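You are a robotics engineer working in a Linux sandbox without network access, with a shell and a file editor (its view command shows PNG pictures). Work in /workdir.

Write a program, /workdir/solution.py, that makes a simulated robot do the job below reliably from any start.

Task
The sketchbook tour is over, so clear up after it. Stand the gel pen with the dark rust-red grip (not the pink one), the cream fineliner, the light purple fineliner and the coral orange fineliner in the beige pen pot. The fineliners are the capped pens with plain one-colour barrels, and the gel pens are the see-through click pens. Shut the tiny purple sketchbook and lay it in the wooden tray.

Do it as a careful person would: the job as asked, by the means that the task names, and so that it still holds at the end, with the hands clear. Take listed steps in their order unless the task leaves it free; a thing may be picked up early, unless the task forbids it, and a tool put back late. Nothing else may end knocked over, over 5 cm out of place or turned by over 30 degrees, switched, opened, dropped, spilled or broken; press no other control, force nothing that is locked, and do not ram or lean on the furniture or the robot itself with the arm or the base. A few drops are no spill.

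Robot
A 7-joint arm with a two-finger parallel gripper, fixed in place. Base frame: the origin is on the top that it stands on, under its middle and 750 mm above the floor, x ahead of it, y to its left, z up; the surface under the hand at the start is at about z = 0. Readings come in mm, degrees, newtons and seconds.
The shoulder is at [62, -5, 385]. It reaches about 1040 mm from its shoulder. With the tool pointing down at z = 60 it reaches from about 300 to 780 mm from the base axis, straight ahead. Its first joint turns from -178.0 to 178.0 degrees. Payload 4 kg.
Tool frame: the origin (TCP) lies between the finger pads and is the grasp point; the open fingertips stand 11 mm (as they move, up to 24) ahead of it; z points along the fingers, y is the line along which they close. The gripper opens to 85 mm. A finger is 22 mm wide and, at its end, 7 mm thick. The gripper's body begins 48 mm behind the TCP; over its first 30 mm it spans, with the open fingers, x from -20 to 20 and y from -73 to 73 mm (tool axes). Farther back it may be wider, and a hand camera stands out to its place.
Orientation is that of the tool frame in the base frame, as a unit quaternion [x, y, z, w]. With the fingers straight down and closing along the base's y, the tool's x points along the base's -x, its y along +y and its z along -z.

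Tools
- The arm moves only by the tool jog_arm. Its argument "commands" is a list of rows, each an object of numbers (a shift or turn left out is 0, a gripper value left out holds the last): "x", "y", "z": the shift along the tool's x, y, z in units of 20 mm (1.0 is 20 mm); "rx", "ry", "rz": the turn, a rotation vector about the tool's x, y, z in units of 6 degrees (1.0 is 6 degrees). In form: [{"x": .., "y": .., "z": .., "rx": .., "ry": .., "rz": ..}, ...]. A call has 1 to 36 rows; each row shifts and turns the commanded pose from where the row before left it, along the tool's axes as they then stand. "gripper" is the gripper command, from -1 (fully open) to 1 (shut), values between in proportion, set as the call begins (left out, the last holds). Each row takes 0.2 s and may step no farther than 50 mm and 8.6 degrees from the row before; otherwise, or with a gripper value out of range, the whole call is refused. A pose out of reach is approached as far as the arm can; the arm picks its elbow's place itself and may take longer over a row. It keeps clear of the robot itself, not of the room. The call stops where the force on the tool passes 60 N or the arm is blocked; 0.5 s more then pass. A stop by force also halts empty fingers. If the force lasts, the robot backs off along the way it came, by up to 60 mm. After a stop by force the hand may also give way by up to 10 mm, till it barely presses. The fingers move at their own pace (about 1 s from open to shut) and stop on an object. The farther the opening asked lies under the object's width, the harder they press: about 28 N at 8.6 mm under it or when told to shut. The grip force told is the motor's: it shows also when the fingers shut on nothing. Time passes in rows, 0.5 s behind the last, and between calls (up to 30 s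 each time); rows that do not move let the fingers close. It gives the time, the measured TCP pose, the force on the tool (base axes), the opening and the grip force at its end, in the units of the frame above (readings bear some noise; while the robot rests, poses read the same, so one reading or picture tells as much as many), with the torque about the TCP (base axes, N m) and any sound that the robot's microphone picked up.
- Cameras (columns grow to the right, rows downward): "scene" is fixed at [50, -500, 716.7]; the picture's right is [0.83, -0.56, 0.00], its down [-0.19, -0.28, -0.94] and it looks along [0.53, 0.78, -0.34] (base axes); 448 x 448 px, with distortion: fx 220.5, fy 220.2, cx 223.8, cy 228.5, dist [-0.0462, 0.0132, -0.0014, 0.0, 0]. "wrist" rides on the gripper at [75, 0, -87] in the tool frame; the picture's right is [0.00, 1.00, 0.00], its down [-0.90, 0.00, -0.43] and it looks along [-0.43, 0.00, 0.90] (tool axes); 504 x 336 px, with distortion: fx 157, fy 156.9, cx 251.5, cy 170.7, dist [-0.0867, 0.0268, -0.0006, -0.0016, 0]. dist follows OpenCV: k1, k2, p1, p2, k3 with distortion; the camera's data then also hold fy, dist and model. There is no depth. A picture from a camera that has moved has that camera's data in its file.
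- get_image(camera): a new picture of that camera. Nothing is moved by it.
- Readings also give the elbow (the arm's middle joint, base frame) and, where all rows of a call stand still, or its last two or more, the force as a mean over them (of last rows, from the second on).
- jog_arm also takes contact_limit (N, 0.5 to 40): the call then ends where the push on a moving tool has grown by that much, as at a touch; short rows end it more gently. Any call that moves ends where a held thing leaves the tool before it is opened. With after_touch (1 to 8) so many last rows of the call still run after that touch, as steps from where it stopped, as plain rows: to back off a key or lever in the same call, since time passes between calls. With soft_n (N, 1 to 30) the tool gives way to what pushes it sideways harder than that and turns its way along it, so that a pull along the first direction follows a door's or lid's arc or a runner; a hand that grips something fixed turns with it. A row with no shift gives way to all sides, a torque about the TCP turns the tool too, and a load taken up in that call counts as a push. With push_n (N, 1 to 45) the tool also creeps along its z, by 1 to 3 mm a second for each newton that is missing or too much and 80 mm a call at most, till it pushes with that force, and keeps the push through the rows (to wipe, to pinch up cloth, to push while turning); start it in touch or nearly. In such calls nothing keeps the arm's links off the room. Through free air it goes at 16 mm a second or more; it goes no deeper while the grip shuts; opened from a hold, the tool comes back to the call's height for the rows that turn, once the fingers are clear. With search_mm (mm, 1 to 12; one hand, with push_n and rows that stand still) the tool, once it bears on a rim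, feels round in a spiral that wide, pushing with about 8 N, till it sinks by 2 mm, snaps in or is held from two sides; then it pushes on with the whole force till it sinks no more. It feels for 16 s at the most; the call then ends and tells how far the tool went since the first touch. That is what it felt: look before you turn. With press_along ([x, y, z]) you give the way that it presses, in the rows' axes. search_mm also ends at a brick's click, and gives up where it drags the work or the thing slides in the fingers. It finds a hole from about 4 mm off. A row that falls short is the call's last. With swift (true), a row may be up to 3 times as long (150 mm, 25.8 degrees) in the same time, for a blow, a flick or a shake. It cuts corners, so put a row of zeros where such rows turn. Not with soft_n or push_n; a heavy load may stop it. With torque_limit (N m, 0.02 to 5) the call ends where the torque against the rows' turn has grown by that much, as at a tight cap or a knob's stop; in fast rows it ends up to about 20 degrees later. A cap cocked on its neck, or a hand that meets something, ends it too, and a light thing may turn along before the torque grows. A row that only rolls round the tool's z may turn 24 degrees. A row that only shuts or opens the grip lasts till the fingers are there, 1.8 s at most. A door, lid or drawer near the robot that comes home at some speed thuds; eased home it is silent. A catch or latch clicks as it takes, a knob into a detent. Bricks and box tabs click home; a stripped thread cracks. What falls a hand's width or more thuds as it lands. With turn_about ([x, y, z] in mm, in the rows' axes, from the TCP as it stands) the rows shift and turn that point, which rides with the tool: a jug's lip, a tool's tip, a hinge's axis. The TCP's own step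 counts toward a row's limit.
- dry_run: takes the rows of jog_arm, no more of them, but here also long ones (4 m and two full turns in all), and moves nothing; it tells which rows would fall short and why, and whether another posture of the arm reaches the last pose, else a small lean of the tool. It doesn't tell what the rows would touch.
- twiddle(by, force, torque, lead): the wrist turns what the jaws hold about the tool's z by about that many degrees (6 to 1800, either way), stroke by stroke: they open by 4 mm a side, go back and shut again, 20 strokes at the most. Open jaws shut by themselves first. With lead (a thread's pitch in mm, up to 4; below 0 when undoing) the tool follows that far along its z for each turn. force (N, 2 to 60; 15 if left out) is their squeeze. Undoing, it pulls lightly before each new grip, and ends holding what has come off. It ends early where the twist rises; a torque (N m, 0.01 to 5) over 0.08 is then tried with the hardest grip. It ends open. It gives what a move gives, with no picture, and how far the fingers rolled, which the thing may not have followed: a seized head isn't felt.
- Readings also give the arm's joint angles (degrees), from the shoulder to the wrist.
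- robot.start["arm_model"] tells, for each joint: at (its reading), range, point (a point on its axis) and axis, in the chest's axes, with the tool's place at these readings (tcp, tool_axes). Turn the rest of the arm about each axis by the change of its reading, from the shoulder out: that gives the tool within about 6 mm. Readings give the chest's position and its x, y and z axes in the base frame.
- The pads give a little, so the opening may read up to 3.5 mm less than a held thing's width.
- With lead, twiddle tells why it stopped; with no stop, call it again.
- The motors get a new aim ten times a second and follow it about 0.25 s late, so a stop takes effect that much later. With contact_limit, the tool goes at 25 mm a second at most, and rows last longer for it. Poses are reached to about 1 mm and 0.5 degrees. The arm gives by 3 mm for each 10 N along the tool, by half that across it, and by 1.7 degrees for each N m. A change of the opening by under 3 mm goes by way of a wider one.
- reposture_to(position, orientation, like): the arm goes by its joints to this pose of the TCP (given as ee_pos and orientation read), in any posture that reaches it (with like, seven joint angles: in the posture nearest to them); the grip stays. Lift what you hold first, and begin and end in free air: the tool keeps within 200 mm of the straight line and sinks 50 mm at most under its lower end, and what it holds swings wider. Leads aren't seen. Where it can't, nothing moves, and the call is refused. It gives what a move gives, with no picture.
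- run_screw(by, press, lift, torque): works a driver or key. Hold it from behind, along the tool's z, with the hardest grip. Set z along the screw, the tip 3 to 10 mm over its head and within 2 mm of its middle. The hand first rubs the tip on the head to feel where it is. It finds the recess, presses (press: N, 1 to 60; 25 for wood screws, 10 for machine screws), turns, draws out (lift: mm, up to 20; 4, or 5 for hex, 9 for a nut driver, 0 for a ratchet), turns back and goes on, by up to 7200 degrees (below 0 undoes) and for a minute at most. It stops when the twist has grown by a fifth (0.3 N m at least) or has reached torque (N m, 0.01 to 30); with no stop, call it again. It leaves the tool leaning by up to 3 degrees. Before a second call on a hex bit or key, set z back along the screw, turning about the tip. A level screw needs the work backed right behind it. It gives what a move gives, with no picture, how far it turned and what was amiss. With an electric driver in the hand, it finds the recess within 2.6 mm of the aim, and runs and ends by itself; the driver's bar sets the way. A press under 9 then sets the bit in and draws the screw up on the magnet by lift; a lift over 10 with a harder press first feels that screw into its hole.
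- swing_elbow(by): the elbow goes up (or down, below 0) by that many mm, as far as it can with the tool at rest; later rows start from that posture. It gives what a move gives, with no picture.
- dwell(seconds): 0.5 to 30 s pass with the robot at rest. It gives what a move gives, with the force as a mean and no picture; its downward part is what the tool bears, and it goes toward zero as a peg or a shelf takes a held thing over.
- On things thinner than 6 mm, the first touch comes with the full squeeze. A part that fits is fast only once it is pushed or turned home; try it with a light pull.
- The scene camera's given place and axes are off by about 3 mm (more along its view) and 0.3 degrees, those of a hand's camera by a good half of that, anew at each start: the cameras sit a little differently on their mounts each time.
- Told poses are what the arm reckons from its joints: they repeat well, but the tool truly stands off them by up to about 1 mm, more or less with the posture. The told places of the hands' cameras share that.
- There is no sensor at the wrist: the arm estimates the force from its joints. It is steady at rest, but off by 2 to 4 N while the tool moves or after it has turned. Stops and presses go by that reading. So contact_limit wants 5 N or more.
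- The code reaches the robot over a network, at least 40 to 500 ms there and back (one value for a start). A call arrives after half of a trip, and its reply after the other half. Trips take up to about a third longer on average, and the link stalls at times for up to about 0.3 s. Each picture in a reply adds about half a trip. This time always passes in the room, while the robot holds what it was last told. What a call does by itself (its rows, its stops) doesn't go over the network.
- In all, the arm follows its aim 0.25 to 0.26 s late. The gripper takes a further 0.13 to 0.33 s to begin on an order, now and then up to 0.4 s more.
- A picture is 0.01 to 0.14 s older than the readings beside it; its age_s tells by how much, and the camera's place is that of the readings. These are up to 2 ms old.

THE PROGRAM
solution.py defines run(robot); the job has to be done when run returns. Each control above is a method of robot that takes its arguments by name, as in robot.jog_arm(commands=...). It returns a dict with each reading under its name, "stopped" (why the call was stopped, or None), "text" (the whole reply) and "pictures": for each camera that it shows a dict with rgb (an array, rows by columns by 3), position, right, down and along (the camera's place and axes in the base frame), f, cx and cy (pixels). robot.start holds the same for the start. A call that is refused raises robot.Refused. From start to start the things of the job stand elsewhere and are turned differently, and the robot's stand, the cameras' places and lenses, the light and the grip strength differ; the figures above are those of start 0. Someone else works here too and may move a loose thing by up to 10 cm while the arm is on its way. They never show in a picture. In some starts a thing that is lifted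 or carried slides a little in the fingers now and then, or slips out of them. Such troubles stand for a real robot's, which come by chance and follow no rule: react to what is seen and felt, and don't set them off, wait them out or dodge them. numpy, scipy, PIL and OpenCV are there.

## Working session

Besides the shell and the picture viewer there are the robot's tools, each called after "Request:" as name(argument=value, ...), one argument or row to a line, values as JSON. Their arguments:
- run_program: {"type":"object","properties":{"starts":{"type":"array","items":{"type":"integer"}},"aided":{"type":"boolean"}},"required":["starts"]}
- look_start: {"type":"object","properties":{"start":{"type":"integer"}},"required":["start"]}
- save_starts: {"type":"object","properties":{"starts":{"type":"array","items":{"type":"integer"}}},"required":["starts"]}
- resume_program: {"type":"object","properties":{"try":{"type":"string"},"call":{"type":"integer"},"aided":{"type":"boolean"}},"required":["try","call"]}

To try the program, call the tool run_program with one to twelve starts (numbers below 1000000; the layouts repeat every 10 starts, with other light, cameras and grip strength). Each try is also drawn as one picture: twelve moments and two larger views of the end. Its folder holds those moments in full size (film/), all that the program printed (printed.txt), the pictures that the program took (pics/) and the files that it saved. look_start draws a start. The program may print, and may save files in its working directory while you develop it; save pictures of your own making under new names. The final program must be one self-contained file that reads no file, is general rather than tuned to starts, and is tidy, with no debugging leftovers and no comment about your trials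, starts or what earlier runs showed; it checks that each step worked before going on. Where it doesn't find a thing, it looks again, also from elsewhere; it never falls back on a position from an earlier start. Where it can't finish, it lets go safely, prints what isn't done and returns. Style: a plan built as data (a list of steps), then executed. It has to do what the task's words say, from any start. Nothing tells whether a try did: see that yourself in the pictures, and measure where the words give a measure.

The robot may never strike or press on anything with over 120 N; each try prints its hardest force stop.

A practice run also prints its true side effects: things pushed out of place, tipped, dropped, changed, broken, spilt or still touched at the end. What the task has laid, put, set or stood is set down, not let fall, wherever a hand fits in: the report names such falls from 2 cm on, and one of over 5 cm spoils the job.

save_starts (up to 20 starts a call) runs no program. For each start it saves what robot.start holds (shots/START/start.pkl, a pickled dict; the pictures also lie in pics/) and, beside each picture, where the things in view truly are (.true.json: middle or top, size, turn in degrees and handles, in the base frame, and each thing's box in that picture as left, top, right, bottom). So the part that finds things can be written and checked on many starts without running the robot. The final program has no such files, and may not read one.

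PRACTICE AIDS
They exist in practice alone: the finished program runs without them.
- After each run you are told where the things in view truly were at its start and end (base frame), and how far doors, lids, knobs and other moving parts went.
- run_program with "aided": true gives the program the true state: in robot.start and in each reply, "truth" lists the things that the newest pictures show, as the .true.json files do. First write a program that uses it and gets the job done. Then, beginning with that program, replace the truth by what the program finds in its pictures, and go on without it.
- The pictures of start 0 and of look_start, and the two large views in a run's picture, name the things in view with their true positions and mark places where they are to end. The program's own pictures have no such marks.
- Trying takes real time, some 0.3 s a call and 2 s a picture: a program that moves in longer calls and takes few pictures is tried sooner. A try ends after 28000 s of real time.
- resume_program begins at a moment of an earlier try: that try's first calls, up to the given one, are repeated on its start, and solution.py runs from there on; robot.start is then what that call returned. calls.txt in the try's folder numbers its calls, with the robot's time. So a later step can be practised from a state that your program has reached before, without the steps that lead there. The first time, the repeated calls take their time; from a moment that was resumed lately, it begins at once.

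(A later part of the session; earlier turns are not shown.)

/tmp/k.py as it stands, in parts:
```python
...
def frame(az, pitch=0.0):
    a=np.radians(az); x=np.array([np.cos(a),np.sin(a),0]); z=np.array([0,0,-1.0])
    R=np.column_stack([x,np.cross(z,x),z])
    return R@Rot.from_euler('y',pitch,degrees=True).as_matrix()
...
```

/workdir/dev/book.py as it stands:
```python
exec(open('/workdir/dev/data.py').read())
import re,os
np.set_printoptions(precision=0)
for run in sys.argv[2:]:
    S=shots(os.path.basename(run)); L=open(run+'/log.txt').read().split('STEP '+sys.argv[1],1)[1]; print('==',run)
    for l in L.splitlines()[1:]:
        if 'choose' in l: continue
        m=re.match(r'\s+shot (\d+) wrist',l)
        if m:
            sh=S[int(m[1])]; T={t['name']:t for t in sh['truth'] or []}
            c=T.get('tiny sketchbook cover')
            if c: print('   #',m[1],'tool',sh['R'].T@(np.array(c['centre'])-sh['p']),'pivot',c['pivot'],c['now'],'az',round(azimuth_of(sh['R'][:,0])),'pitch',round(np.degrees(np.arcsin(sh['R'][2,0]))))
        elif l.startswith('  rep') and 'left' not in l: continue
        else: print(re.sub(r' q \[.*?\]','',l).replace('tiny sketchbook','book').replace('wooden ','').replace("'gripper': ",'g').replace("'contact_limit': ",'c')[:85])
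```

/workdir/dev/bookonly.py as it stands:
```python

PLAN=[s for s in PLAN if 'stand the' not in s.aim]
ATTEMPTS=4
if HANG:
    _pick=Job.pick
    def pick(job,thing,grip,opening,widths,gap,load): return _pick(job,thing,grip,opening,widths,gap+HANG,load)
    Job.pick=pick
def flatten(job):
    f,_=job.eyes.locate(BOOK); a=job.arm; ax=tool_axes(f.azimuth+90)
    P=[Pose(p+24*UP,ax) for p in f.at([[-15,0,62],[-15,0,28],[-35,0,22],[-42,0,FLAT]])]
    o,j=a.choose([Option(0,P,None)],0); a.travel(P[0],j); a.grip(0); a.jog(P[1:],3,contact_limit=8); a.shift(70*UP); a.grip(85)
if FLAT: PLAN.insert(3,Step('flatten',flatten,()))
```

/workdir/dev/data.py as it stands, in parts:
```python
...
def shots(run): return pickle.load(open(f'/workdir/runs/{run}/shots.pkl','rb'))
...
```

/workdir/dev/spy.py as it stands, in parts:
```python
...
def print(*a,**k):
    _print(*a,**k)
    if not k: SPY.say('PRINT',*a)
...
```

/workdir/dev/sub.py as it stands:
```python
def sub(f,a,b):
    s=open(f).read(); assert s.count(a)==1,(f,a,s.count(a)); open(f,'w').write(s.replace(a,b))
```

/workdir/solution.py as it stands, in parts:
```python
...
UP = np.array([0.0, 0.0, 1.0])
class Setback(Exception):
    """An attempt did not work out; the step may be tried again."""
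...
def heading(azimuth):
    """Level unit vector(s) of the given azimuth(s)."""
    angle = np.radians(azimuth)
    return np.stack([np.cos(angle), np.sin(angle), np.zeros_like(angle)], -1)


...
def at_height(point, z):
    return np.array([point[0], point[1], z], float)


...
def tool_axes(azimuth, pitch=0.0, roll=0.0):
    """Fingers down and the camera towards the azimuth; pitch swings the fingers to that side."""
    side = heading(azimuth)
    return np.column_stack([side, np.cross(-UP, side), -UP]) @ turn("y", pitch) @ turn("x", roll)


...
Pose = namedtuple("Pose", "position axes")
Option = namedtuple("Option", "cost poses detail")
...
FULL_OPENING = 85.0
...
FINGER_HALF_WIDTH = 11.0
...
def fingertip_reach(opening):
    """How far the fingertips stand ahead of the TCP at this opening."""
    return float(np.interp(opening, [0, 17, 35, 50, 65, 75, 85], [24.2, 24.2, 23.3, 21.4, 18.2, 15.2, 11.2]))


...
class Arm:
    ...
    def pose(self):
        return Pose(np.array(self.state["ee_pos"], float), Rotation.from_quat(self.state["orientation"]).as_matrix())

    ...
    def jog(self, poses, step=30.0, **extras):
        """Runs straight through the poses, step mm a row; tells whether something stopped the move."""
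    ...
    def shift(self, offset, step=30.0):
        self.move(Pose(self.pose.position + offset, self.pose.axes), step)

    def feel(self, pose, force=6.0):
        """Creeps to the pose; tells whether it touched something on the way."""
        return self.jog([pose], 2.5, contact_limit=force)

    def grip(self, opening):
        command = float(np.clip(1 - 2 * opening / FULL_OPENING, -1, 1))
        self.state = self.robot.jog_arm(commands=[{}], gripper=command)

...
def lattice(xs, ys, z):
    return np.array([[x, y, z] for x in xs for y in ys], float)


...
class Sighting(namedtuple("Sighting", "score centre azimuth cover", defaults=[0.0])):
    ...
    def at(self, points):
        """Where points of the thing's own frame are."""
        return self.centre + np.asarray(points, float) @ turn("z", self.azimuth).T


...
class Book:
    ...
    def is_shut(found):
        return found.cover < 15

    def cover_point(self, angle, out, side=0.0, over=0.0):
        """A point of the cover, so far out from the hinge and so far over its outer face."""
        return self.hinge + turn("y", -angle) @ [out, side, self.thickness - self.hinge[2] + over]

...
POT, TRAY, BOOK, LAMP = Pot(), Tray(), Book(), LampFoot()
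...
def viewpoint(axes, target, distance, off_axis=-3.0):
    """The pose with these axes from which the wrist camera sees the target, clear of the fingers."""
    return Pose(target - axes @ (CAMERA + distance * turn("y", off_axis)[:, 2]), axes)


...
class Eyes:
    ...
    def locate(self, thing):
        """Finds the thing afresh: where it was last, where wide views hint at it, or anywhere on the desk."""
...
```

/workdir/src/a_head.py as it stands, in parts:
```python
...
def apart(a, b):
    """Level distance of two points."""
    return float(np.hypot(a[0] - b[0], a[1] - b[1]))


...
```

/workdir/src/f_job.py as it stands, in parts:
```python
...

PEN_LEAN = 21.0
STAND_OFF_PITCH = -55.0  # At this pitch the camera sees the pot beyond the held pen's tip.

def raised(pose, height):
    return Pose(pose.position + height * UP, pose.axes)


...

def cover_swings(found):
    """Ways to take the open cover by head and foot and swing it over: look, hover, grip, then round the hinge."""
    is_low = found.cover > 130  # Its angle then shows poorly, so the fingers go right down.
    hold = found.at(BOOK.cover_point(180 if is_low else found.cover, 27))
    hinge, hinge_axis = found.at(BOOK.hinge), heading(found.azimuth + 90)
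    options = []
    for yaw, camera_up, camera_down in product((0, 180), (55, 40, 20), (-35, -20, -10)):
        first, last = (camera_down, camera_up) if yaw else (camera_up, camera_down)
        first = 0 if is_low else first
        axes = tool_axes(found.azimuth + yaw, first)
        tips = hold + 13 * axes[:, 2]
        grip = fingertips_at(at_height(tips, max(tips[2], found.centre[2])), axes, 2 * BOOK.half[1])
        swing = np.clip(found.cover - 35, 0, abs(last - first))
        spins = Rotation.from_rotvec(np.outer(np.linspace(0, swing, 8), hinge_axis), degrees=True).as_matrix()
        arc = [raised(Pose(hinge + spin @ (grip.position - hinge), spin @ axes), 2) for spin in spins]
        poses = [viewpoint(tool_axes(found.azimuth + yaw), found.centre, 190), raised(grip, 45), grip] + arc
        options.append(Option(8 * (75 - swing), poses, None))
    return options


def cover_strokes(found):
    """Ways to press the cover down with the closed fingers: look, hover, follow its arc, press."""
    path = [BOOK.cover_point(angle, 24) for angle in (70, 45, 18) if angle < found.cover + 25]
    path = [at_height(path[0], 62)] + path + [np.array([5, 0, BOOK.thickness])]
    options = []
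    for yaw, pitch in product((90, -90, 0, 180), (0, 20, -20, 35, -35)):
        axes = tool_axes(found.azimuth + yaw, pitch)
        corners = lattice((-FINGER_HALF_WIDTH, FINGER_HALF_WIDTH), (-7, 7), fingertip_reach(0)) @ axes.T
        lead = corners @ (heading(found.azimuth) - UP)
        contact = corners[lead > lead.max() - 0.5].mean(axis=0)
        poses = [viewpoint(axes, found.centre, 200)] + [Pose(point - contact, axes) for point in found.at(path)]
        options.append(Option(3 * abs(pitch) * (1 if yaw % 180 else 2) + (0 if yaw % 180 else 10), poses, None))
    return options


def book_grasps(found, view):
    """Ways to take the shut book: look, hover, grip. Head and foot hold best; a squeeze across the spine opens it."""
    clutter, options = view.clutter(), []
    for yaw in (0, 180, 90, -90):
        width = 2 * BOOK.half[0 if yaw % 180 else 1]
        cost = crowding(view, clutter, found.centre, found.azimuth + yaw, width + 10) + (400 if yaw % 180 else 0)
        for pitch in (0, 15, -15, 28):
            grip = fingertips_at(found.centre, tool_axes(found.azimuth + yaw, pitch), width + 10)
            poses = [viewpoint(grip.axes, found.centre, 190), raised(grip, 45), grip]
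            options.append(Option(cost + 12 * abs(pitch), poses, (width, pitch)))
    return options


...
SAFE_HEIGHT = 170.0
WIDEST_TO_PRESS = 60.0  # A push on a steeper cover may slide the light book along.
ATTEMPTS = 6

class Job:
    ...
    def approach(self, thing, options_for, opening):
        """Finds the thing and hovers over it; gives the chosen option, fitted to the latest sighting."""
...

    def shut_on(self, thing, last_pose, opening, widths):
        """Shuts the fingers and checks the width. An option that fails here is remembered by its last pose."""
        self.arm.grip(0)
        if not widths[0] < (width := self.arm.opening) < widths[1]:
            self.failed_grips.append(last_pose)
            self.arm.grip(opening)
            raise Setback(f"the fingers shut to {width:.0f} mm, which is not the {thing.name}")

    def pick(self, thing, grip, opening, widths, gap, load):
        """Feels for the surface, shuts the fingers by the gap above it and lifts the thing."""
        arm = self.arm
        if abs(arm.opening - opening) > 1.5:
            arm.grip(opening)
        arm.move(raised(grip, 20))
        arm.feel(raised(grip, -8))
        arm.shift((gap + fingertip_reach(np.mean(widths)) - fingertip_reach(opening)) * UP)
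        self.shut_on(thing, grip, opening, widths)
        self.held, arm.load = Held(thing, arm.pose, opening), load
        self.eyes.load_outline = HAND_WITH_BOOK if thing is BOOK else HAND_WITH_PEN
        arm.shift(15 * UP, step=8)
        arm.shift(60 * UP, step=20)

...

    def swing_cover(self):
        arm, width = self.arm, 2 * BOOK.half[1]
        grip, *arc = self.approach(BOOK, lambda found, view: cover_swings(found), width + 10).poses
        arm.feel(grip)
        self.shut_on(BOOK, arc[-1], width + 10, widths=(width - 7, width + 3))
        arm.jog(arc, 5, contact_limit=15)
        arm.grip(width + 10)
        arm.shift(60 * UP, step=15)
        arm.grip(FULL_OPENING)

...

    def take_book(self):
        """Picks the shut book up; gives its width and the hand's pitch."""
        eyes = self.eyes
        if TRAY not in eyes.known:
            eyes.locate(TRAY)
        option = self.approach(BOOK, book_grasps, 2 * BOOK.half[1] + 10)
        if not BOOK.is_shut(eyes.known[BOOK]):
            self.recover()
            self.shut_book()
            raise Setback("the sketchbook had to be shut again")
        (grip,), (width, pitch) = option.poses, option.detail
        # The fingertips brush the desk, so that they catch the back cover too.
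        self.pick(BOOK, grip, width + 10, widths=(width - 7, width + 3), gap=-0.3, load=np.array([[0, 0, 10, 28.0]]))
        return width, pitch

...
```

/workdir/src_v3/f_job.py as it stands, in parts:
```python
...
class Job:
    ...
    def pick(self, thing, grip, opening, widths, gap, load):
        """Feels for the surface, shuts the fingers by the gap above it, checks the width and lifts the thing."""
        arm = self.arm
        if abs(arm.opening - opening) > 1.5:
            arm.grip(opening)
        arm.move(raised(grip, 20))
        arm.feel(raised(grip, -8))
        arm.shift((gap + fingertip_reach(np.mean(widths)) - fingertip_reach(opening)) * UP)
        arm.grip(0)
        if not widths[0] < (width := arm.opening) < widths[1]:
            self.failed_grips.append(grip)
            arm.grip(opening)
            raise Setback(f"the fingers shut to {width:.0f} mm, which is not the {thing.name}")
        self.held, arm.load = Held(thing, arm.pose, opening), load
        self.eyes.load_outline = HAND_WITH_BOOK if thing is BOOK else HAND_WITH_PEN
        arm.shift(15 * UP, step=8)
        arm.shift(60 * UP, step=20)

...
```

Request:
run_program(
  starts=[116,115],
  aided=true,
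)

```text
start 116: the program ran to its end; ended at 208 s after 137 calls; force stops 0; side effects: none; picture: runs/024_start116/film.png
truly, at the start (base frame, mm): gel pen middle [531.0, 134.0, 6.0], turned -97.0 degrees; pen pot middle [530.0, 387.0, 44.0], turned 51.0 degrees; fineliner pen middle [696.0, 312.0, 5.0], turned -168.0 degrees; fineliner pen middle [674.0, 295.0, 5.0], turned -179.0 degrees; fineliner pen middle [663.0, 332.0, 5.0], turned 0.0 degrees; tiny sketchbook cover middle [560.0, 270.0, 18.0], turned to 115.0 degrees (shut 0.0, open 180.0); wooden display tray middle [299.0, 405.0, 9.0], turned -115.0 degrees; tiny notebook cover middle [438.0, 10.0, 7.0], turned to -0.0 degrees (shut 0.0, open 180.0); light gel pen middle [521.0, 158.0, 6.0], turned -92.0 degrees; navy gel pen middle [543.0, 173.0, 6.0], turned -89.0 degrees; gel pen middle [521.0, 193.0, 7.0], turned 93.0 degrees; tin lid middle [354.0, -85.0, 26.0], turned -125.0 degrees; fineliner pen middle [669.0, -44.0, 5.0], turned 46.0 degrees; fineliner pen middle [679.0, -22.0, 5.0], turned 44.0 degrees; fineliner pen middle [659.0, -65.0, 5.0], turned 47.0 degrees; cobalt gel pen middle [546.0, 222.0, 7.0], turned 106.0 degrees
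truly, at the end (base frame, mm): gel pen middle [531.0, 134.0, 6.0], turned -97.0 degrees; pen pot middle [522.0, 406.0, 44.0], turned 57.0 degrees; fineliner pen middle [696.0, 312.0, 5.0], turned -168.0 degrees; fineliner pen middle [674.0, 295.0, 5.0], turned -179.0 degrees; fineliner pen middle [663.0, 332.0, 5.0], turned 0.0 degrees; tiny sketchbook cover middle [519.0, 338.0, 2.0], turned to 175.7 degrees (shut 0.0, open 180.0); tiny sketchbook middle [550.0, 349.0, 3.0], turned -158.0 degrees; wooden display tray middle [299.0, 405.0, 9.0], turned -115.0 degrees; fourteenth tiny sketchbook leaf middle [549.0, 350.0, 9.0], turned to -0.0 degrees (shut 0.0, open 180.0); cobalt gel pen middle [546.0, 215.0, 7.0], turned 99.0 degrees; fineliner pen middle [635.0, 268.0, 5.0], turned 165.0 degrees; gel pen middle [521.0, 193.0, 7.0], turned 93.0 degrees; pen cap middle [649.0, 319.0, 6.0], turned 165.0 degrees; pen cap middle [664.0, 274.0, 6.0], turned 0.0 degrees; navy gel pen middle [543.0, 173.0, 6.0], turned -89.0 degrees; light gel pen middle [521.0, 158.0, 6.0], turned -92.0 degrees
truly, parts that move: tiny sketchbook cover turns from 0 (shut) to 180 (open) degrees: 115 at the start, 115 to 180 on the way, 175.7 at the end; tiny notebook cover turns from 0 (shut) to 180 (open) degrees: -0 at the start, -0 to -0 on the way, -0 at the end; fourteenth tiny sketchbook leaf turns from 0 (shut) to 180 (open) degrees: -0 at the start, -0 to -0 on the way, -0 at the end; tiny sketchbook charm turns from -70 (shut) to 70 (open) degrees: 0 at the start, -5 to 2.2 on the way, 0 at the end; navy pen button slides from 0 (shut) to 6 (open) mm: -0 at the start, -0 to -0 on the way, -0 at the end; sky pen button slides from 0 (shut) to 6 (open) mm: -0 at the start, -0 to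 -0 on the way, -0 at the end; cobalt pen button slides from 0 (shut) to 6 (open) mm: -0 at the start, -0 to -0 on the way, -0 at the end; coral pen button slides from 0 (shut) to 6 (open) mm: -0 at the start, -0 to -0 on the way, -0 at the end
Setback in 'shut the sketchbook': the fingers shut to 0 mm, which is not the tiny sketchbook
Setback in 'shut the sketchbook': the fingers shut to 0 mm, which is not the tiny sketchbook
Setback in 'shut the sketchbook': the fingers shut to 0 mm, which is not the tiny sketchbook
Setback in 'shut the sketchbook': the fingers shut to 0 mm, which is not the tiny sketchbook
Setback in 'lay the sketchbook in the tray': the fingers shut to 0 mm, which is not the tiny sketchbook
Setback in 'lay the sketchbook in the tray': the fingers shut to 0 mm, which is not the tiny sketchbook
Setback in 'lay the sketchbook in the tray': no clear posture reaches there
Setback in 'lay the sketchbook in the tray': no clear posture reaches there
Setback in 'press its cover home': no clear posture reaches there
Setback in 'press its cover home': no clear posture reaches there
Setback in 'press its cover home': no clear posture reaches there
Setback in 'press its cover home': no clear posture reaches there
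Not done: shut the sketchbook; lay the sketchbook in the tray; press its cover home

start 115: the program ran to its end; ended at 437 s after 231 calls; force stops 0; side effects: none; picture: runs/024_start115/film.png
truly, at the start (base frame, mm): gel pen middle [630.0, 280.0, 6.0], turned 38.0 degrees; pen pot middle [402.0, 5.0, 44.0], turned 176.0 degrees; fineliner pen middle [387.0, 272.0, 5.0], turned -33.0 degrees; fineliner pen middle [415.0, 268.0, 5.0], turned -44.0 degrees; fineliner pen middle [397.0, 234.0, 5.0], turned 135.0 degrees; tiny sketchbook cover middle [513.0, 205.0, 18.0], turned to 115.0 degrees (shut 0.0, open 180.0); tiny sketchbook middle [486.0, 205.0, 3.0], turned 1.0 degrees; wooden display tray middle [823.0, -76.0, 9.0], turned -29.0 degrees; fourteenth tiny sketchbook leaf middle [486.0, 205.0, 9.0], turned to -0.0 degrees (shut 0.0, open 180.0); cobalt gel pen middle [557.0, 229.0, 7.0], turned -119.0 degrees; gel pen middle [595.0, 232.0, 7.0], turned -132.0 degrees; navy gel pen middle [594.0, 261.0, 6.0], turned 46.0 degrees; light gel pen middle [619.0, 257.0, 6.0], turned 43.0 degrees; pen cap middle [416.0, 233.0, 6.0], turned -60.0 degrees; fineliner pen middle [462.0, 259.0, 5.0], turned -60.0 degrees; pen cap middle [375.0, 228.0, 6.0], turned -44.0 degrees
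truly, at the end (base frame, mm): gel pen middle [630.0, 280.0, 6.0], turned 38.0 degrees; pen pot middle [402.0, 5.0, 44.0], turned 176.0 degrees; fineliner pen middle [387.0, 272.0, 5.0], turned -33.0 degrees; fineliner pen middle [415.0, 268.0, 5.0], turned -44.0 degrees; fineliner pen middle [397.0, 234.0, 5.0], turned 135.0 degrees; tiny sketchbook cover middle [518.0, 204.0, 1.0], turned to 180.0 degrees (shut 0.0, open 180.0); tiny sketchbook middle [486.0, 206.0, 3.0], turned -3.0 degrees; wooden display tray middle [823.0, -76.0, 9.0], turned -29.0 degrees; fourteenth tiny sketchbook leaf middle [486.0, 205.0, 9.0], turned to -0.0 degrees (shut 0.0, open 180.0); cobalt gel pen middle [564.0, 229.0, 5.0], turned -146.0 degrees; gel pen middle [595.0, 232.0, 7.0], turned -132.0 degrees; navy gel pen middle [594.0, 261.0, 6.0], turned 46.0 degrees; fineliner pen middle [462.0, 259.0, 5.0], turned -60.0 degrees; light gel pen middle [619.0, 257.0, 6.0], turned 43.0 degrees; pen cap middle [437.0, 276.0, 6.0], turned 135.0 degrees; coral pen button middle [646.0, 187.0, 5.0], slid to -0.0 (shut 0.0, open 6.0)
truly, parts that move: tiny sketchbook cover turns from 0 (shut) to 180 (open) degrees: 115 at the start, 115 to 180 on the way, 180 at the end; fourteenth tiny sketchbook leaf turns from 0 (shut) to 180 (open) degrees: -0 at the start, -0 to -0 on the way, -0 at the end; tiny notebook cover turns from 0 (shut) to 180 (open) degrees: -0 at the start, -0 to -0 on the way, -0 at the end; tiny sketchbook charm turns from -70 (shut) to 70 (open) degrees: 0 at the start, -0.1 to 0.1 on the way, -0 at the end; navy pen button slides from 0 (shut) to 6 (open) mm: -0 at the start, -0 to -0 on the way, -0 at the end; cobalt pen button slides from 0 (shut) to 6 (open)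 mm: -0 at the start, -0 to -0 on the way, -0 at the end; sky pen button slides from 0 (shut) to 6 (open) mm: -0 at the start, -0 to -0 on the way, -0 at the end; rust pen button slides from 0 (shut) to 6 (open) mm: -0 at the start, -0 to -0 on the way, -0 at the end
Setback in 'shut the sketchbook': the fingers shut to 0 mm, which is not the tiny sketchbook
Setback in 'shut the sketchbook': the fingers shut to 0 mm, which is not the tiny sketchbook
Setback in 'shut the sketchbook': the fingers shut to 0 mm, which is not the tiny sketchbook
Setback in 'shut the sketchbook': the fingers shut to 0 mm, which is not the tiny sketchbook
Setback in 'lay the sketchbook in the tray': the fingers shut to 0 mm, which is not the tiny sketchbook
Setback in 'lay the sketchbook in the tray': the fingers shut to 0 mm, which is not the tiny sketchbook
Setback in 'lay the sketchbook in the tray': the fingers shut to 0 mm, which is not the tiny sketchbook
Setback in 'lay the sketchbook in the tray': the fingers shut to 0 mm, which is not the tiny sketchbook
Setback in 'press its cover home': the fingers shut to 0 mm, which is not the tiny sketchbook
Setback in 'press its cover home': the fingers shut to 0 mm, which is not the tiny sketchbook
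Setback in 'press its cover home': the fingers shut to 0 mm, which is not the tiny sketchbook
Setback in 'press its cover home': the fingers shut to 0 mm, which is not the tiny sketchbook
Not done: shut the sketchbook; lay the sketchbook in the tray; press its cover home
```

```bash
cd /workdir && for r in runs/024*; do python dev/book.py shut $r 2>/dev/null | awk '/STEP lay/{exit} 1' | grep -B1 "stays\|PRINT\|c15" | grep "#\|PRINT\|c15"; echo; done
```

```text
   # 9 tool [-12.   1.  60.] pivot [502.0, 205.0, 5.0] 167.6 az 1 pitch 0
PRINT Setback in 'shut the sketchbook': the fingers shut to 0 mm, which is not the bo
   # 13 tool [10. -1. 64.] pivot [501.0, 203.0, 5.0] 176.7 az 179 pitch 0
PRINT Setback in 'shut the sketchbook': the fingers shut to 0 mm, which is not the bo
   # 17 tool [-12.  -0.  64.] pivot [501.0, 203.0, 5.0] 179.7 az -2 pitch 0
PRINT Setback in 'shut the sketchbook': the fingers shut to 0 mm, which is not the bo
   # 21 tool [-13.   1.  64.] pivot [501.0, 203.0, 5.0] 179.7 az -1 pitch 0
PRINT Setback in 'shut the sketchbook': the fingers shut to 0 mm, which is not the bo

   # 9 tool [13. -1. 62.] pivot [568.0, 278.0, 5.0] 169.5 az 46 pitch 0
PRINT Setback in 'shut the sketchbook': the fingers shut to 0 mm, which is not the bo
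   # 13 tool [12.  1. 63.] pivot [567.0, 278.0, 5.0] 178.1 az 45 pitch 0
PRINT Setback in 'shut the sketchbook': the fingers shut to 0 mm, which is not the bo
   # 17 tool [10. -0. 65.] pivot [567.0, 278.0, 5.0] 180.0 az 45 pitch 0
PRINT Setback in 'shut the sketchbook': the fingers shut to 0 mm, which is not the bo
   # 21 tool [11. -1. 65.] pivot [554.0, 297.0, 5.0] 180.0 az 46 pitch 0
PRINT Setback in 'shut the sketchbook': the fingers shut to 0 mm, which is not the bo
```

```bash
cd /workdir && cat > dev/strokes.py <<'EOF'
exec(open('/workdir/dev/data.py').read())
import re,os
for run in sorted(glob.glob('runs/0*')):
    if not os.path.exists(run+'/shots.pkl') or int(run[5:8]) in (11,12,13,23,24): continue
    try: L=open(run+'/log.txt').read().split('STEP shut',1)[1].split('STEP lay')[0]
    except Exception: continue
    m=re.search(r'shot (\d+) wrist\n\s+stays tiny sketchbook True',L)
    if not m: continue
    S=shots(os.path.basename(run)); i=int(m[1])
    g=lambda k:next((t for t in S[k]['truth'] or [] if t['name']=='tiny sketchbook cover'),None)
    a,b=g(i) or g(i-1),g(i+1)
    if not(a and b): continue
    R=S[i]['R']; yaw=90 if abs(R[:,0]@a['axis'])>.7 else 0
    print(run[5:8],run[14:],'yaw',yaw,'pitch',round(np.degrees(np.arcsin(R[2,0]))),'slid',round(apart(a['pivot'],b['pivot'])),'cover',round(b['now']),end=' | ')
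EOF
python dev/strokes.py
```

```text
006 12 yaw 0 pitch 0 slid 0 cover 0 | 006 13 yaw 0 pitch 0 slid 0 cover 0 | 006 16 yaw 90 pitch -20 slid 4 cover 0 | 006 20 yaw 90 pitch 0 slid 2 cover 0 | 007 14 yaw 90 pitch 0 slid 2 cover 0 | 007 17 yaw 0 pitch 0 slid 0 cover 0 | 007 18 yaw 0 pitch 0 slid 0 cover 0 | 007 19 yaw 0 pitch 0 slid 0 cover 0 | 007 21 yaw 90 pitch 0 slid 2 cover 0 | 007 25 yaw 90 pitch 0 slid 2 cover 0 | 007 27 yaw 0 pitch 0 slid 1 cover 0 | 007 28 yaw 0 pitch 0 slid 0 cover 0 | 008 17 yaw 90 pitch 0 slid 2 cover 0 | 008 18 yaw 0 pitch 0 slid 0 cover 0 | 008 19 yaw 90 pitch 0 slid 3 cover 0 | 008 25 yaw 90 pitch 0 slid 1 cover 0 | 008 28 yaw 0 pitch 0 slid 0 cover 0 | 008 30 yaw 90 pitch 0 slid 1 cover 0 | 015 100 yaw 90 pitch 0 slid 1 cover 0 | 015 101 yaw 90 pitch 0 slid 4 cover 0 | 015 102 yaw 0 pitch 0 slid 0 cover 0 | 015 105 yaw 90 pitch 0 slid 3 cover 0 | 015 109 yaw 0 pitch 0 slid 0 cover 0 | 016 100 yaw 90 pitch 0 slid 0 cover 0 | 016 103 yaw 90 pitch 0 slid 4 cover 0 | 016 106 yaw 90 pitch -20 slid 1 cover 0 | 016 108 yaw 0 pitch 0 slid 0 cover 0 | 017 100 yaw 90 pitch 0 slid 2 cover 0 | 017 104 yaw 0 pitch 0 slid 0 cover 0 | 017 107 yaw 0 pitch 0 slid 0 cover 0 | 017 109 yaw 0 pitch 0 slid 0 cover 0 | 018 100 yaw 90 pitch 0 slid 1 cover 0 | 018 104 yaw 90 pitch -1 slid 3 cover 0 | 018 107 yaw 90 pitch 0 slid 4 cover 0 | 018 108 yaw 90 pitch 0 slid 4 cover 0 | 019 102 yaw 90 pitch 0 slid 4 cover 0 | 019 105 yaw 90 pitch 0 slid 1 cover 0 | 019 107 yaw 90 pitch 0 slid 4 cover 0 | 021 115 yaw 90 pitch 0 slid 1 cover 0 | 021 117 yaw 90 pitch 0 slid 2 cover 0 | 021 119 yaw 0 pitch 0 slid 0 cover 0 | 022 110 yaw 90 pitch 0 slid 55 cover 160 | 022 115 yaw 90 pitch 0 slid 56 cover 161 | 022 117 yaw 0 pitch 0 slid 1 cover 0 | 022 119 yaw 0 pitch 0 slid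 1 cover 0 | 
```

```bash
cd /workdir && cp -r src src_swing && cat > /tmp/e.py <<'EOF'
exec(open('dev/sub.py').read())
f='src/f_job.py'
s=open(f).read()
a=s.index('def cover_swings'); b=s.index('def book_grasps')
s=s[:a]+'''def push_path(found):
    """Where the fingertips go to push a steep cover over from behind, in the book's frame."""
    edge = BOOK.cover_point(found.cover if found.cover < 130 else 180, BOOK.cover_width)  # Low angles show poorly.
    arc = [BOOK.cover_point(angle, out) for angle, out in ((90, 27), (70, 27), (45, 30))]
    touch = np.array([min(edge[0], arc[0][0]), 0, np.clip(edge[2] - 8, 0.5, 28)])
    return [touch - [10, 0, 0], touch] + arc


def press_path(found):
    """Where the fingertips go to press a low cover home, in the book's frame."""
    arc = [BOOK.cover_point(angle, 24) for angle in (70, 45, 18) if angle < found.cover + 25]
    return arc + [np.array([5, 0, BOOK.thickness])]


def cover_strokes(found, path):
    """Ways to lead the flat side of the closed fingers along the path: look, hover, then its points."""
    options = []
    for yaw, pitch, roll in product((0, 180), (0, 20, -20, 35, -35), (0, 20, -20, 35, -35)):
        axes = tool_axes(found.azimuth + yaw, pitch, roll)
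        corners = lattice((-FINGER_HALF_WIDTH, FINGER_HALF_WIDTH), (-7, 7), fingertip_reach(0)) @ axes.T
        lead = corners @ (heading(found.azimuth) - UP)
        contact = corners[lead > lead.max() - 0.5].mean(axis=0)
        points = found.at([at_height(path[0], 62)] + path)
        poses = [viewpoint(axes, found.centre, 200)] + [Pose(point - contact, axes) for point in points]
        options.append(Option(5 * abs(pitch) + 3 * abs(roll), poses, None))
    return options


'''+s[b:]
a=s.index('    def swing_cover'); b=s.index('    def take_book')
s=s[:a]+'''    def stroke_cover(self, path_for):
        """Leads the closed fingers along a path over the book; gives how far above its end they were stopped."""
        arm = self.arm
        first, *arc, last = self.approach(BOOK, lambda found, view: cover_strokes(found, path_for(found)), 0).poses
        if arm.feel(first):
            self.failed_grips.append(last)
            raise Setback("the fingers met something on their way to the cover")
        if not arm.jog(arc + [last], 2.5, contact_limit=8) and path_for is press_path:
            arm.feel(raised(last, -5))
        gap = arm.pose.position[2] - last.position[2]
        arm.shift(70 * UP, step=15)
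        arm.grip(FULL_OPENING)
        return gap

    def shut_book(self):
        eyes = self.eyes
        if eyes.locate(BOOK)[0].cover > STEEPEST_TO_PRESS:
            self.stroke_cover(push_path)
            if eyes.locate(BOOK)[0].cover > STEEPEST_TO_PRESS:
                raise Setback("the cover has not gone over")
        gap = self.stroke_cover(press_path)
        if not BOOK.is_shut(eyes.locate(BOOK)[0]) or gap > 3:
            raise Setback("the cover is still open")

'''+s[b:]
a=s.index('    def shut_on'); b=s.index('    def pick(')
s=s[:a]+s[b:]
open(f,'w').write(s)
sub(f,'''        self.shut_on(thing, grip, opening, widths)
''','''        arm.grip(0)
        if not widths[0] < (width := arm.opening) < widths[1]:
            self.failed_grips.append(grip)
            arm.grip(opening)
            raise Setback(f"the fingers shut to {width:.0f} mm, which is not the {thing.name}")
''')
sub(f,'''shuts the fingers by the gap above it and lifts the thing''','''shuts the fingers by the gap above it, checks the width and lifts the thing''')
sub(f,"WIDEST_TO_PRESS = 60.0  # A push on a steeper cover may slide the light book along.\n","STEEPEST_TO_PRESS = 65.0\n")
EOF
python /tmp/e.py; (cat src/*.py dev/spy.py; echo "HANG=0;FLAT=8"; cat dev/bookonly.py) > solution.py; sed -i 's/^ATTEMPTS=4/ATTEMPTS=3/' solution.py
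```

```text
(no output)
```

Request:
run_program(
  starts=[116],
  aided=true,
)

```text
start 116: the program ran to its end; ended at 342 s after 200 calls; force stops 0; side effects: none; picture: runs/025_start116/film.png
truly, at the start (base frame, mm): gel pen middle [531.0, 134.0, 6.0], turned -97.0 degrees; pen pot middle [530.0, 387.0, 44.0], turned 51.0 degrees; fineliner pen middle [696.0, 312.0, 5.0], turned -168.0 degrees; fineliner pen middle [674.0, 295.0, 5.0], turned -179.0 degrees; fineliner pen middle [663.0, 332.0, 5.0], turned 0.0 degrees; tiny sketchbook cover middle [560.0, 270.0, 18.0], turned to 115.0 degrees (shut 0.0, open 180.0); wooden display tray middle [299.0, 405.0, 9.0], turned -115.0 degrees; tiny notebook cover middle [438.0, 10.0, 7.0], turned to -0.0 degrees (shut 0.0, open 180.0); light gel pen middle [521.0, 158.0, 6.0], turned -92.0 degrees; navy gel pen middle [543.0, 173.0, 6.0], turned -89.0 degrees; gel pen middle [521.0, 193.0, 7.0], turned 93.0 degrees; tin lid middle [354.0, -85.0, 26.0], turned -125.0 degrees; fineliner pen middle [669.0, -44.0, 5.0], turned 46.0 degrees; fineliner pen middle [679.0, -22.0, 5.0], turned 44.0 degrees; fineliner pen middle [659.0, -65.0, 5.0], turned 47.0 degrees; cobalt gel pen middle [546.0, 222.0, 7.0], turned 106.0 degrees
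truly, at the end (base frame, mm): gel pen middle [531.0, 134.0, 6.0], turned -97.0 degrees; pen pot middle [530.0, 387.0, 44.0], turned 51.0 degrees; fineliner pen middle [696.0, 312.0, 5.0], turned -168.0 degrees; fineliner pen middle [674.0, 295.0, 5.0], turned -179.0 degrees; fineliner pen middle [663.0, 332.0, 5.0], turned 0.0 degrees; tiny sketchbook cover middle [582.0, 292.0, 1.0], turned to 180.0 degrees (shut 0.0, open 180.0); tiny sketchbook middle [606.0, 315.0, 3.0], turned -137.0 degrees; wooden display tray middle [299.0, 405.0, 9.0], turned -115.0 degrees; cobalt gel pen middle [546.0, 222.0, 7.0], turned 106.0 degrees; fineliner pen middle [635.0, 268.0, 5.0], turned 165.0 degrees; fourteenth tiny sketchbook leaf middle [605.0, 314.0, 9.0], turned to -0.0 degrees (shut 0.0, open 180.0); pen cap middle [664.0, 274.0, 6.0], turned 0.0 degrees; navy gel pen middle [543.0, 173.0, 6.0], turned -89.0 degrees; gel pen middle [521.0, 193.0, 7.0], turned 93.0 degrees; pen cap middle [649.0, 319.0, 6.0], turned 165.0 degrees; light gel pen middle [521.0, 158.0, 6.0], turned -92.0 degrees
truly, parts that move: tiny sketchbook cover turns from 0 (shut) to 180 (open) degrees: 115 at the start, 115 to 180 on the way, 180 at the end; tiny notebook cover turns from 0 (shut) to 180 (open) degrees: -0 at the start, -0 to -0 on the way, -0 at the end; fourteenth tiny sketchbook leaf turns from 0 (shut) to 180 (open) degrees: -0 at the start, -0 to -0 on the way, -0 at the end; tiny sketchbook charm turns from -70 (shut) to 70 (open) degrees: 0 at the start, 0 to 0 on the way, -0 at the end; navy pen button slides from 0 (shut) to 6 (open) mm: -0 at the start, -0 to -0 on the way, -0 at the end; sky pen button slides from 0 (shut) to 6 (open) mm: -0 at the start, -0 to -0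 on the way, -0 at the end; rust pen button slides from 0 (shut) to 6 (open) mm: -0 at the start, -0 to -0 on the way, -0 at the end
Setback in 'shut the sketchbook': the cover has not gone over
Setback in 'shut the sketchbook': the cover has not gone over
Setback in 'shut the sketchbook': the cover has not gone over
Setback in 'lay the sketchbook in the tray': the cover has not gone over
Setback in 'lay the sketchbook in the tray': the cover has not gone over
Setback in 'lay the sketchbook in the tray': the cover has not gone over
Setback in 'press its cover home': the cover has not gone over
Setback in 'press its cover home': the cover has not gone over
Setback in 'press its cover home': the cover has not gone over
Not done: shut the sketchbook; lay the sketchbook in the tray; press its cover home
```

```bash
cd /workdir && python dev/book.py shut runs/025_start116 2>/dev/null | head -34
```

```text
== runs/025_start116
   # 6 tool [ 37. -16.  93.] pivot [568.0, 278.0, 5.0] 171.5 az 74 pitch 0
    find book 0.96 [577. 288.   0.] az 46.7 c 171 0.4s
   # 7 tool [ 39. -15.  93.] pivot [568.0, 278.0, 5.0] 171.5 az 74 pitch 0
    find book 0.96 [576.7 287.5   0. ] az 46.7 c 178 0.3s
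   # 8 tool [ 34.  -0. 108.] pivot [568.0, 278.0, 5.0] 171.5 az 47 pitch 0
    find book 0.96 [577.6 287.4   0. ] az 45.8 c 178 0.6s
  jog {g1.0} 41.7 [532.9, 240.6, 111.7] F [2.2, 1.2, 2.0] w 0.0  
  jog  42.5 [527.2, 235.8, 86.6] F [1.8, 0.4, 0.8] w 0.0  
   # 9 tool [42. -0. 82.] pivot [568.0, 278.0, 5.0] 171.5 az 46 pitch 0
    stays book True 0.0s
  jog {c6.0} 48.2 [527.0, 235.4, 24.7] F [-1.8, -0.1, 3.8] w 0.0  
  jog {c8} 55.3 [571.5, 281.3, 53.9] F [1.3, -0.4, -1.4] w 0.0  
  jog  56.9 [571.9, 280.7, 123.9] F [1.5, 0.2, -1.0] w 0.0  
  jog {g-1.0} 59.1 [571.8, 280.7, 123.4] F [1.6, 0.2, -0.9] w 85.2  
   # 10 tool [41.  8. 95.] pivot [571.0, 281.0, 5.0] 175.8 az 29 pitch 0
    find book 0.96 [581.6 289.8   0. ] az 45.4 c 180 0.3s
PRINT Setback in 'shut the sketchbook': the cover has not gone over
  jog  62.4 [520.3, 255.3, 169.9] F [0.3, -0.1, -0.6] w 85.2  
  jog {g-1.0} 63.2 [520.2, 255.3, 169.9] F [-0.1, 0.7, -0.4] w 85.2  
   # 11 tool [36.  7. 95.] pivot [571.0, 281.0, 5.0] 175.8 az 29 pitch 0
    find book 0.95 [581.3 290.1   0. ] az 45.1 c 180 0.6s
   # 12 tool [36.  8. 95.] pivot [571.0, 281.0, 5.0] 175.8 az 29 pitch 0
    find book 0.95 [581.1 290.1   0. ] az 44.6 c 180 0.3s
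   # 13 tool [ 34.  -0. 110.] pivot [571.0, 281.0, 5.0] 175.8 az 45 pitch 0
    find book 0.95 [581.  290.3   0. ] az 44.9 c 180 0.3s
  jog {g1.0} 70.6 [535.1, 244.7, 111.5] F [0.4, -1.1, -0.4] w 0.0  
  jog  71.4 [530.0, 239.7, 87.2] F [1.1, -0.8, -1.7] w 0.0  
   # 14 tool [41. -0. 85.] pivot [571.0, 281.0, 5.0] 175.8 az 45 pitch 0
    stays book True 0.0s
  jog {c6.0} 77.4 [530.2, 239.9, 24.8] F [-0.7, -0.4, 2.9] w 0.0  
  jog {c8} 84.4 [574.5, 283.8, 53.4] F [-0.2, -0.5, 1.0] w 0.0  
  jog  86.0 [574.5, 284.1, 124.3] F [-0.3, 0.7, -0.6] w 0.0  
  jog {g-1.0} 88.1 [574.7, 284.2, 124.3] F [-0.2, -0.1, -0.7] w 85.2  
```

```bash
cd /workdir && cat > /tmp/e.py <<'EOF'
exec(open('dev/sub.py').read())
f='src/f_job.py'
s=open(f).read()
a=s.index('    def stroke_cover'); b=s.index('    def take_book')
s=s[:a]+'''    def stroke_cover(self):
        """Pushes a steep cover over or presses a low one down; tells whether the cover was felt to be home."""
        arm = self.arm
        _, (first, *rest), is_press = self.approach(BOOK, lambda found, view: cover_strokes(found), 0)
        if arm.feel(first):
            self.failed_grips.append(rest[-1])
            raise Setback("the fingers met something on their way to the cover")
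        arm.jog(rest, 2.5, contact_limit=7)
        is_home = is_press and arm.pose.position[2] < rest[-1].position[2] + PRESS_DEPTH + 3
        arm.shift(70 * UP, step=15)
        arm.grip(FULL_OPENING)
        return is_home

    def shut_book(self):
        is_home = any(self.stroke_cover() for _ in range(2))
        if not (is_home and BOOK.is_shut(self.eyes.locate(BOOK)[0])):
            raise Setback("the cover is still open")

'''+s[b:]
open(f,'w').write(s)
sub(f,"STEEPEST_TO_PRESS = 65.0\n","")
sub(f,"PEN_LEAN = 21.0\n","STEEPEST_TO_PRESS = 65.0\nPRESS_DEPTH = 5.0\nPEN_LEAN = 21.0\n")
sub(f,"    return arc + [np.array([5, 0, BOOK.thickness])]\n","    return arc + [np.array([5, 0, BOOK.thickness - depth]) for depth in (0, PRESS_DEPTH)]\n")
sub(f,'''def cover_strokes(found, path):
    """Ways to lead the flat side of the closed fingers along the path: look, hover, then its points."""
    options = []
''','''def cover_strokes(found):
    """Ways to move the cover on with the flat side of the closed fingers: look, hover, then along the path."""
    is_press = found.cover < STEEPEST_TO_PRESS
    path, options = press_path(found) if is_press else push_path(found), []
''')
sub(f,"3 * abs(roll), poses, None)","3 * abs(roll), poses, is_press)")
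EOF
python /tmp/e.py; cat src/*.py dev/spy.py > solution.py; awk 'length>120{print FILENAME": "FNR": "length}' src/*.py
```

```text
(no output)
```

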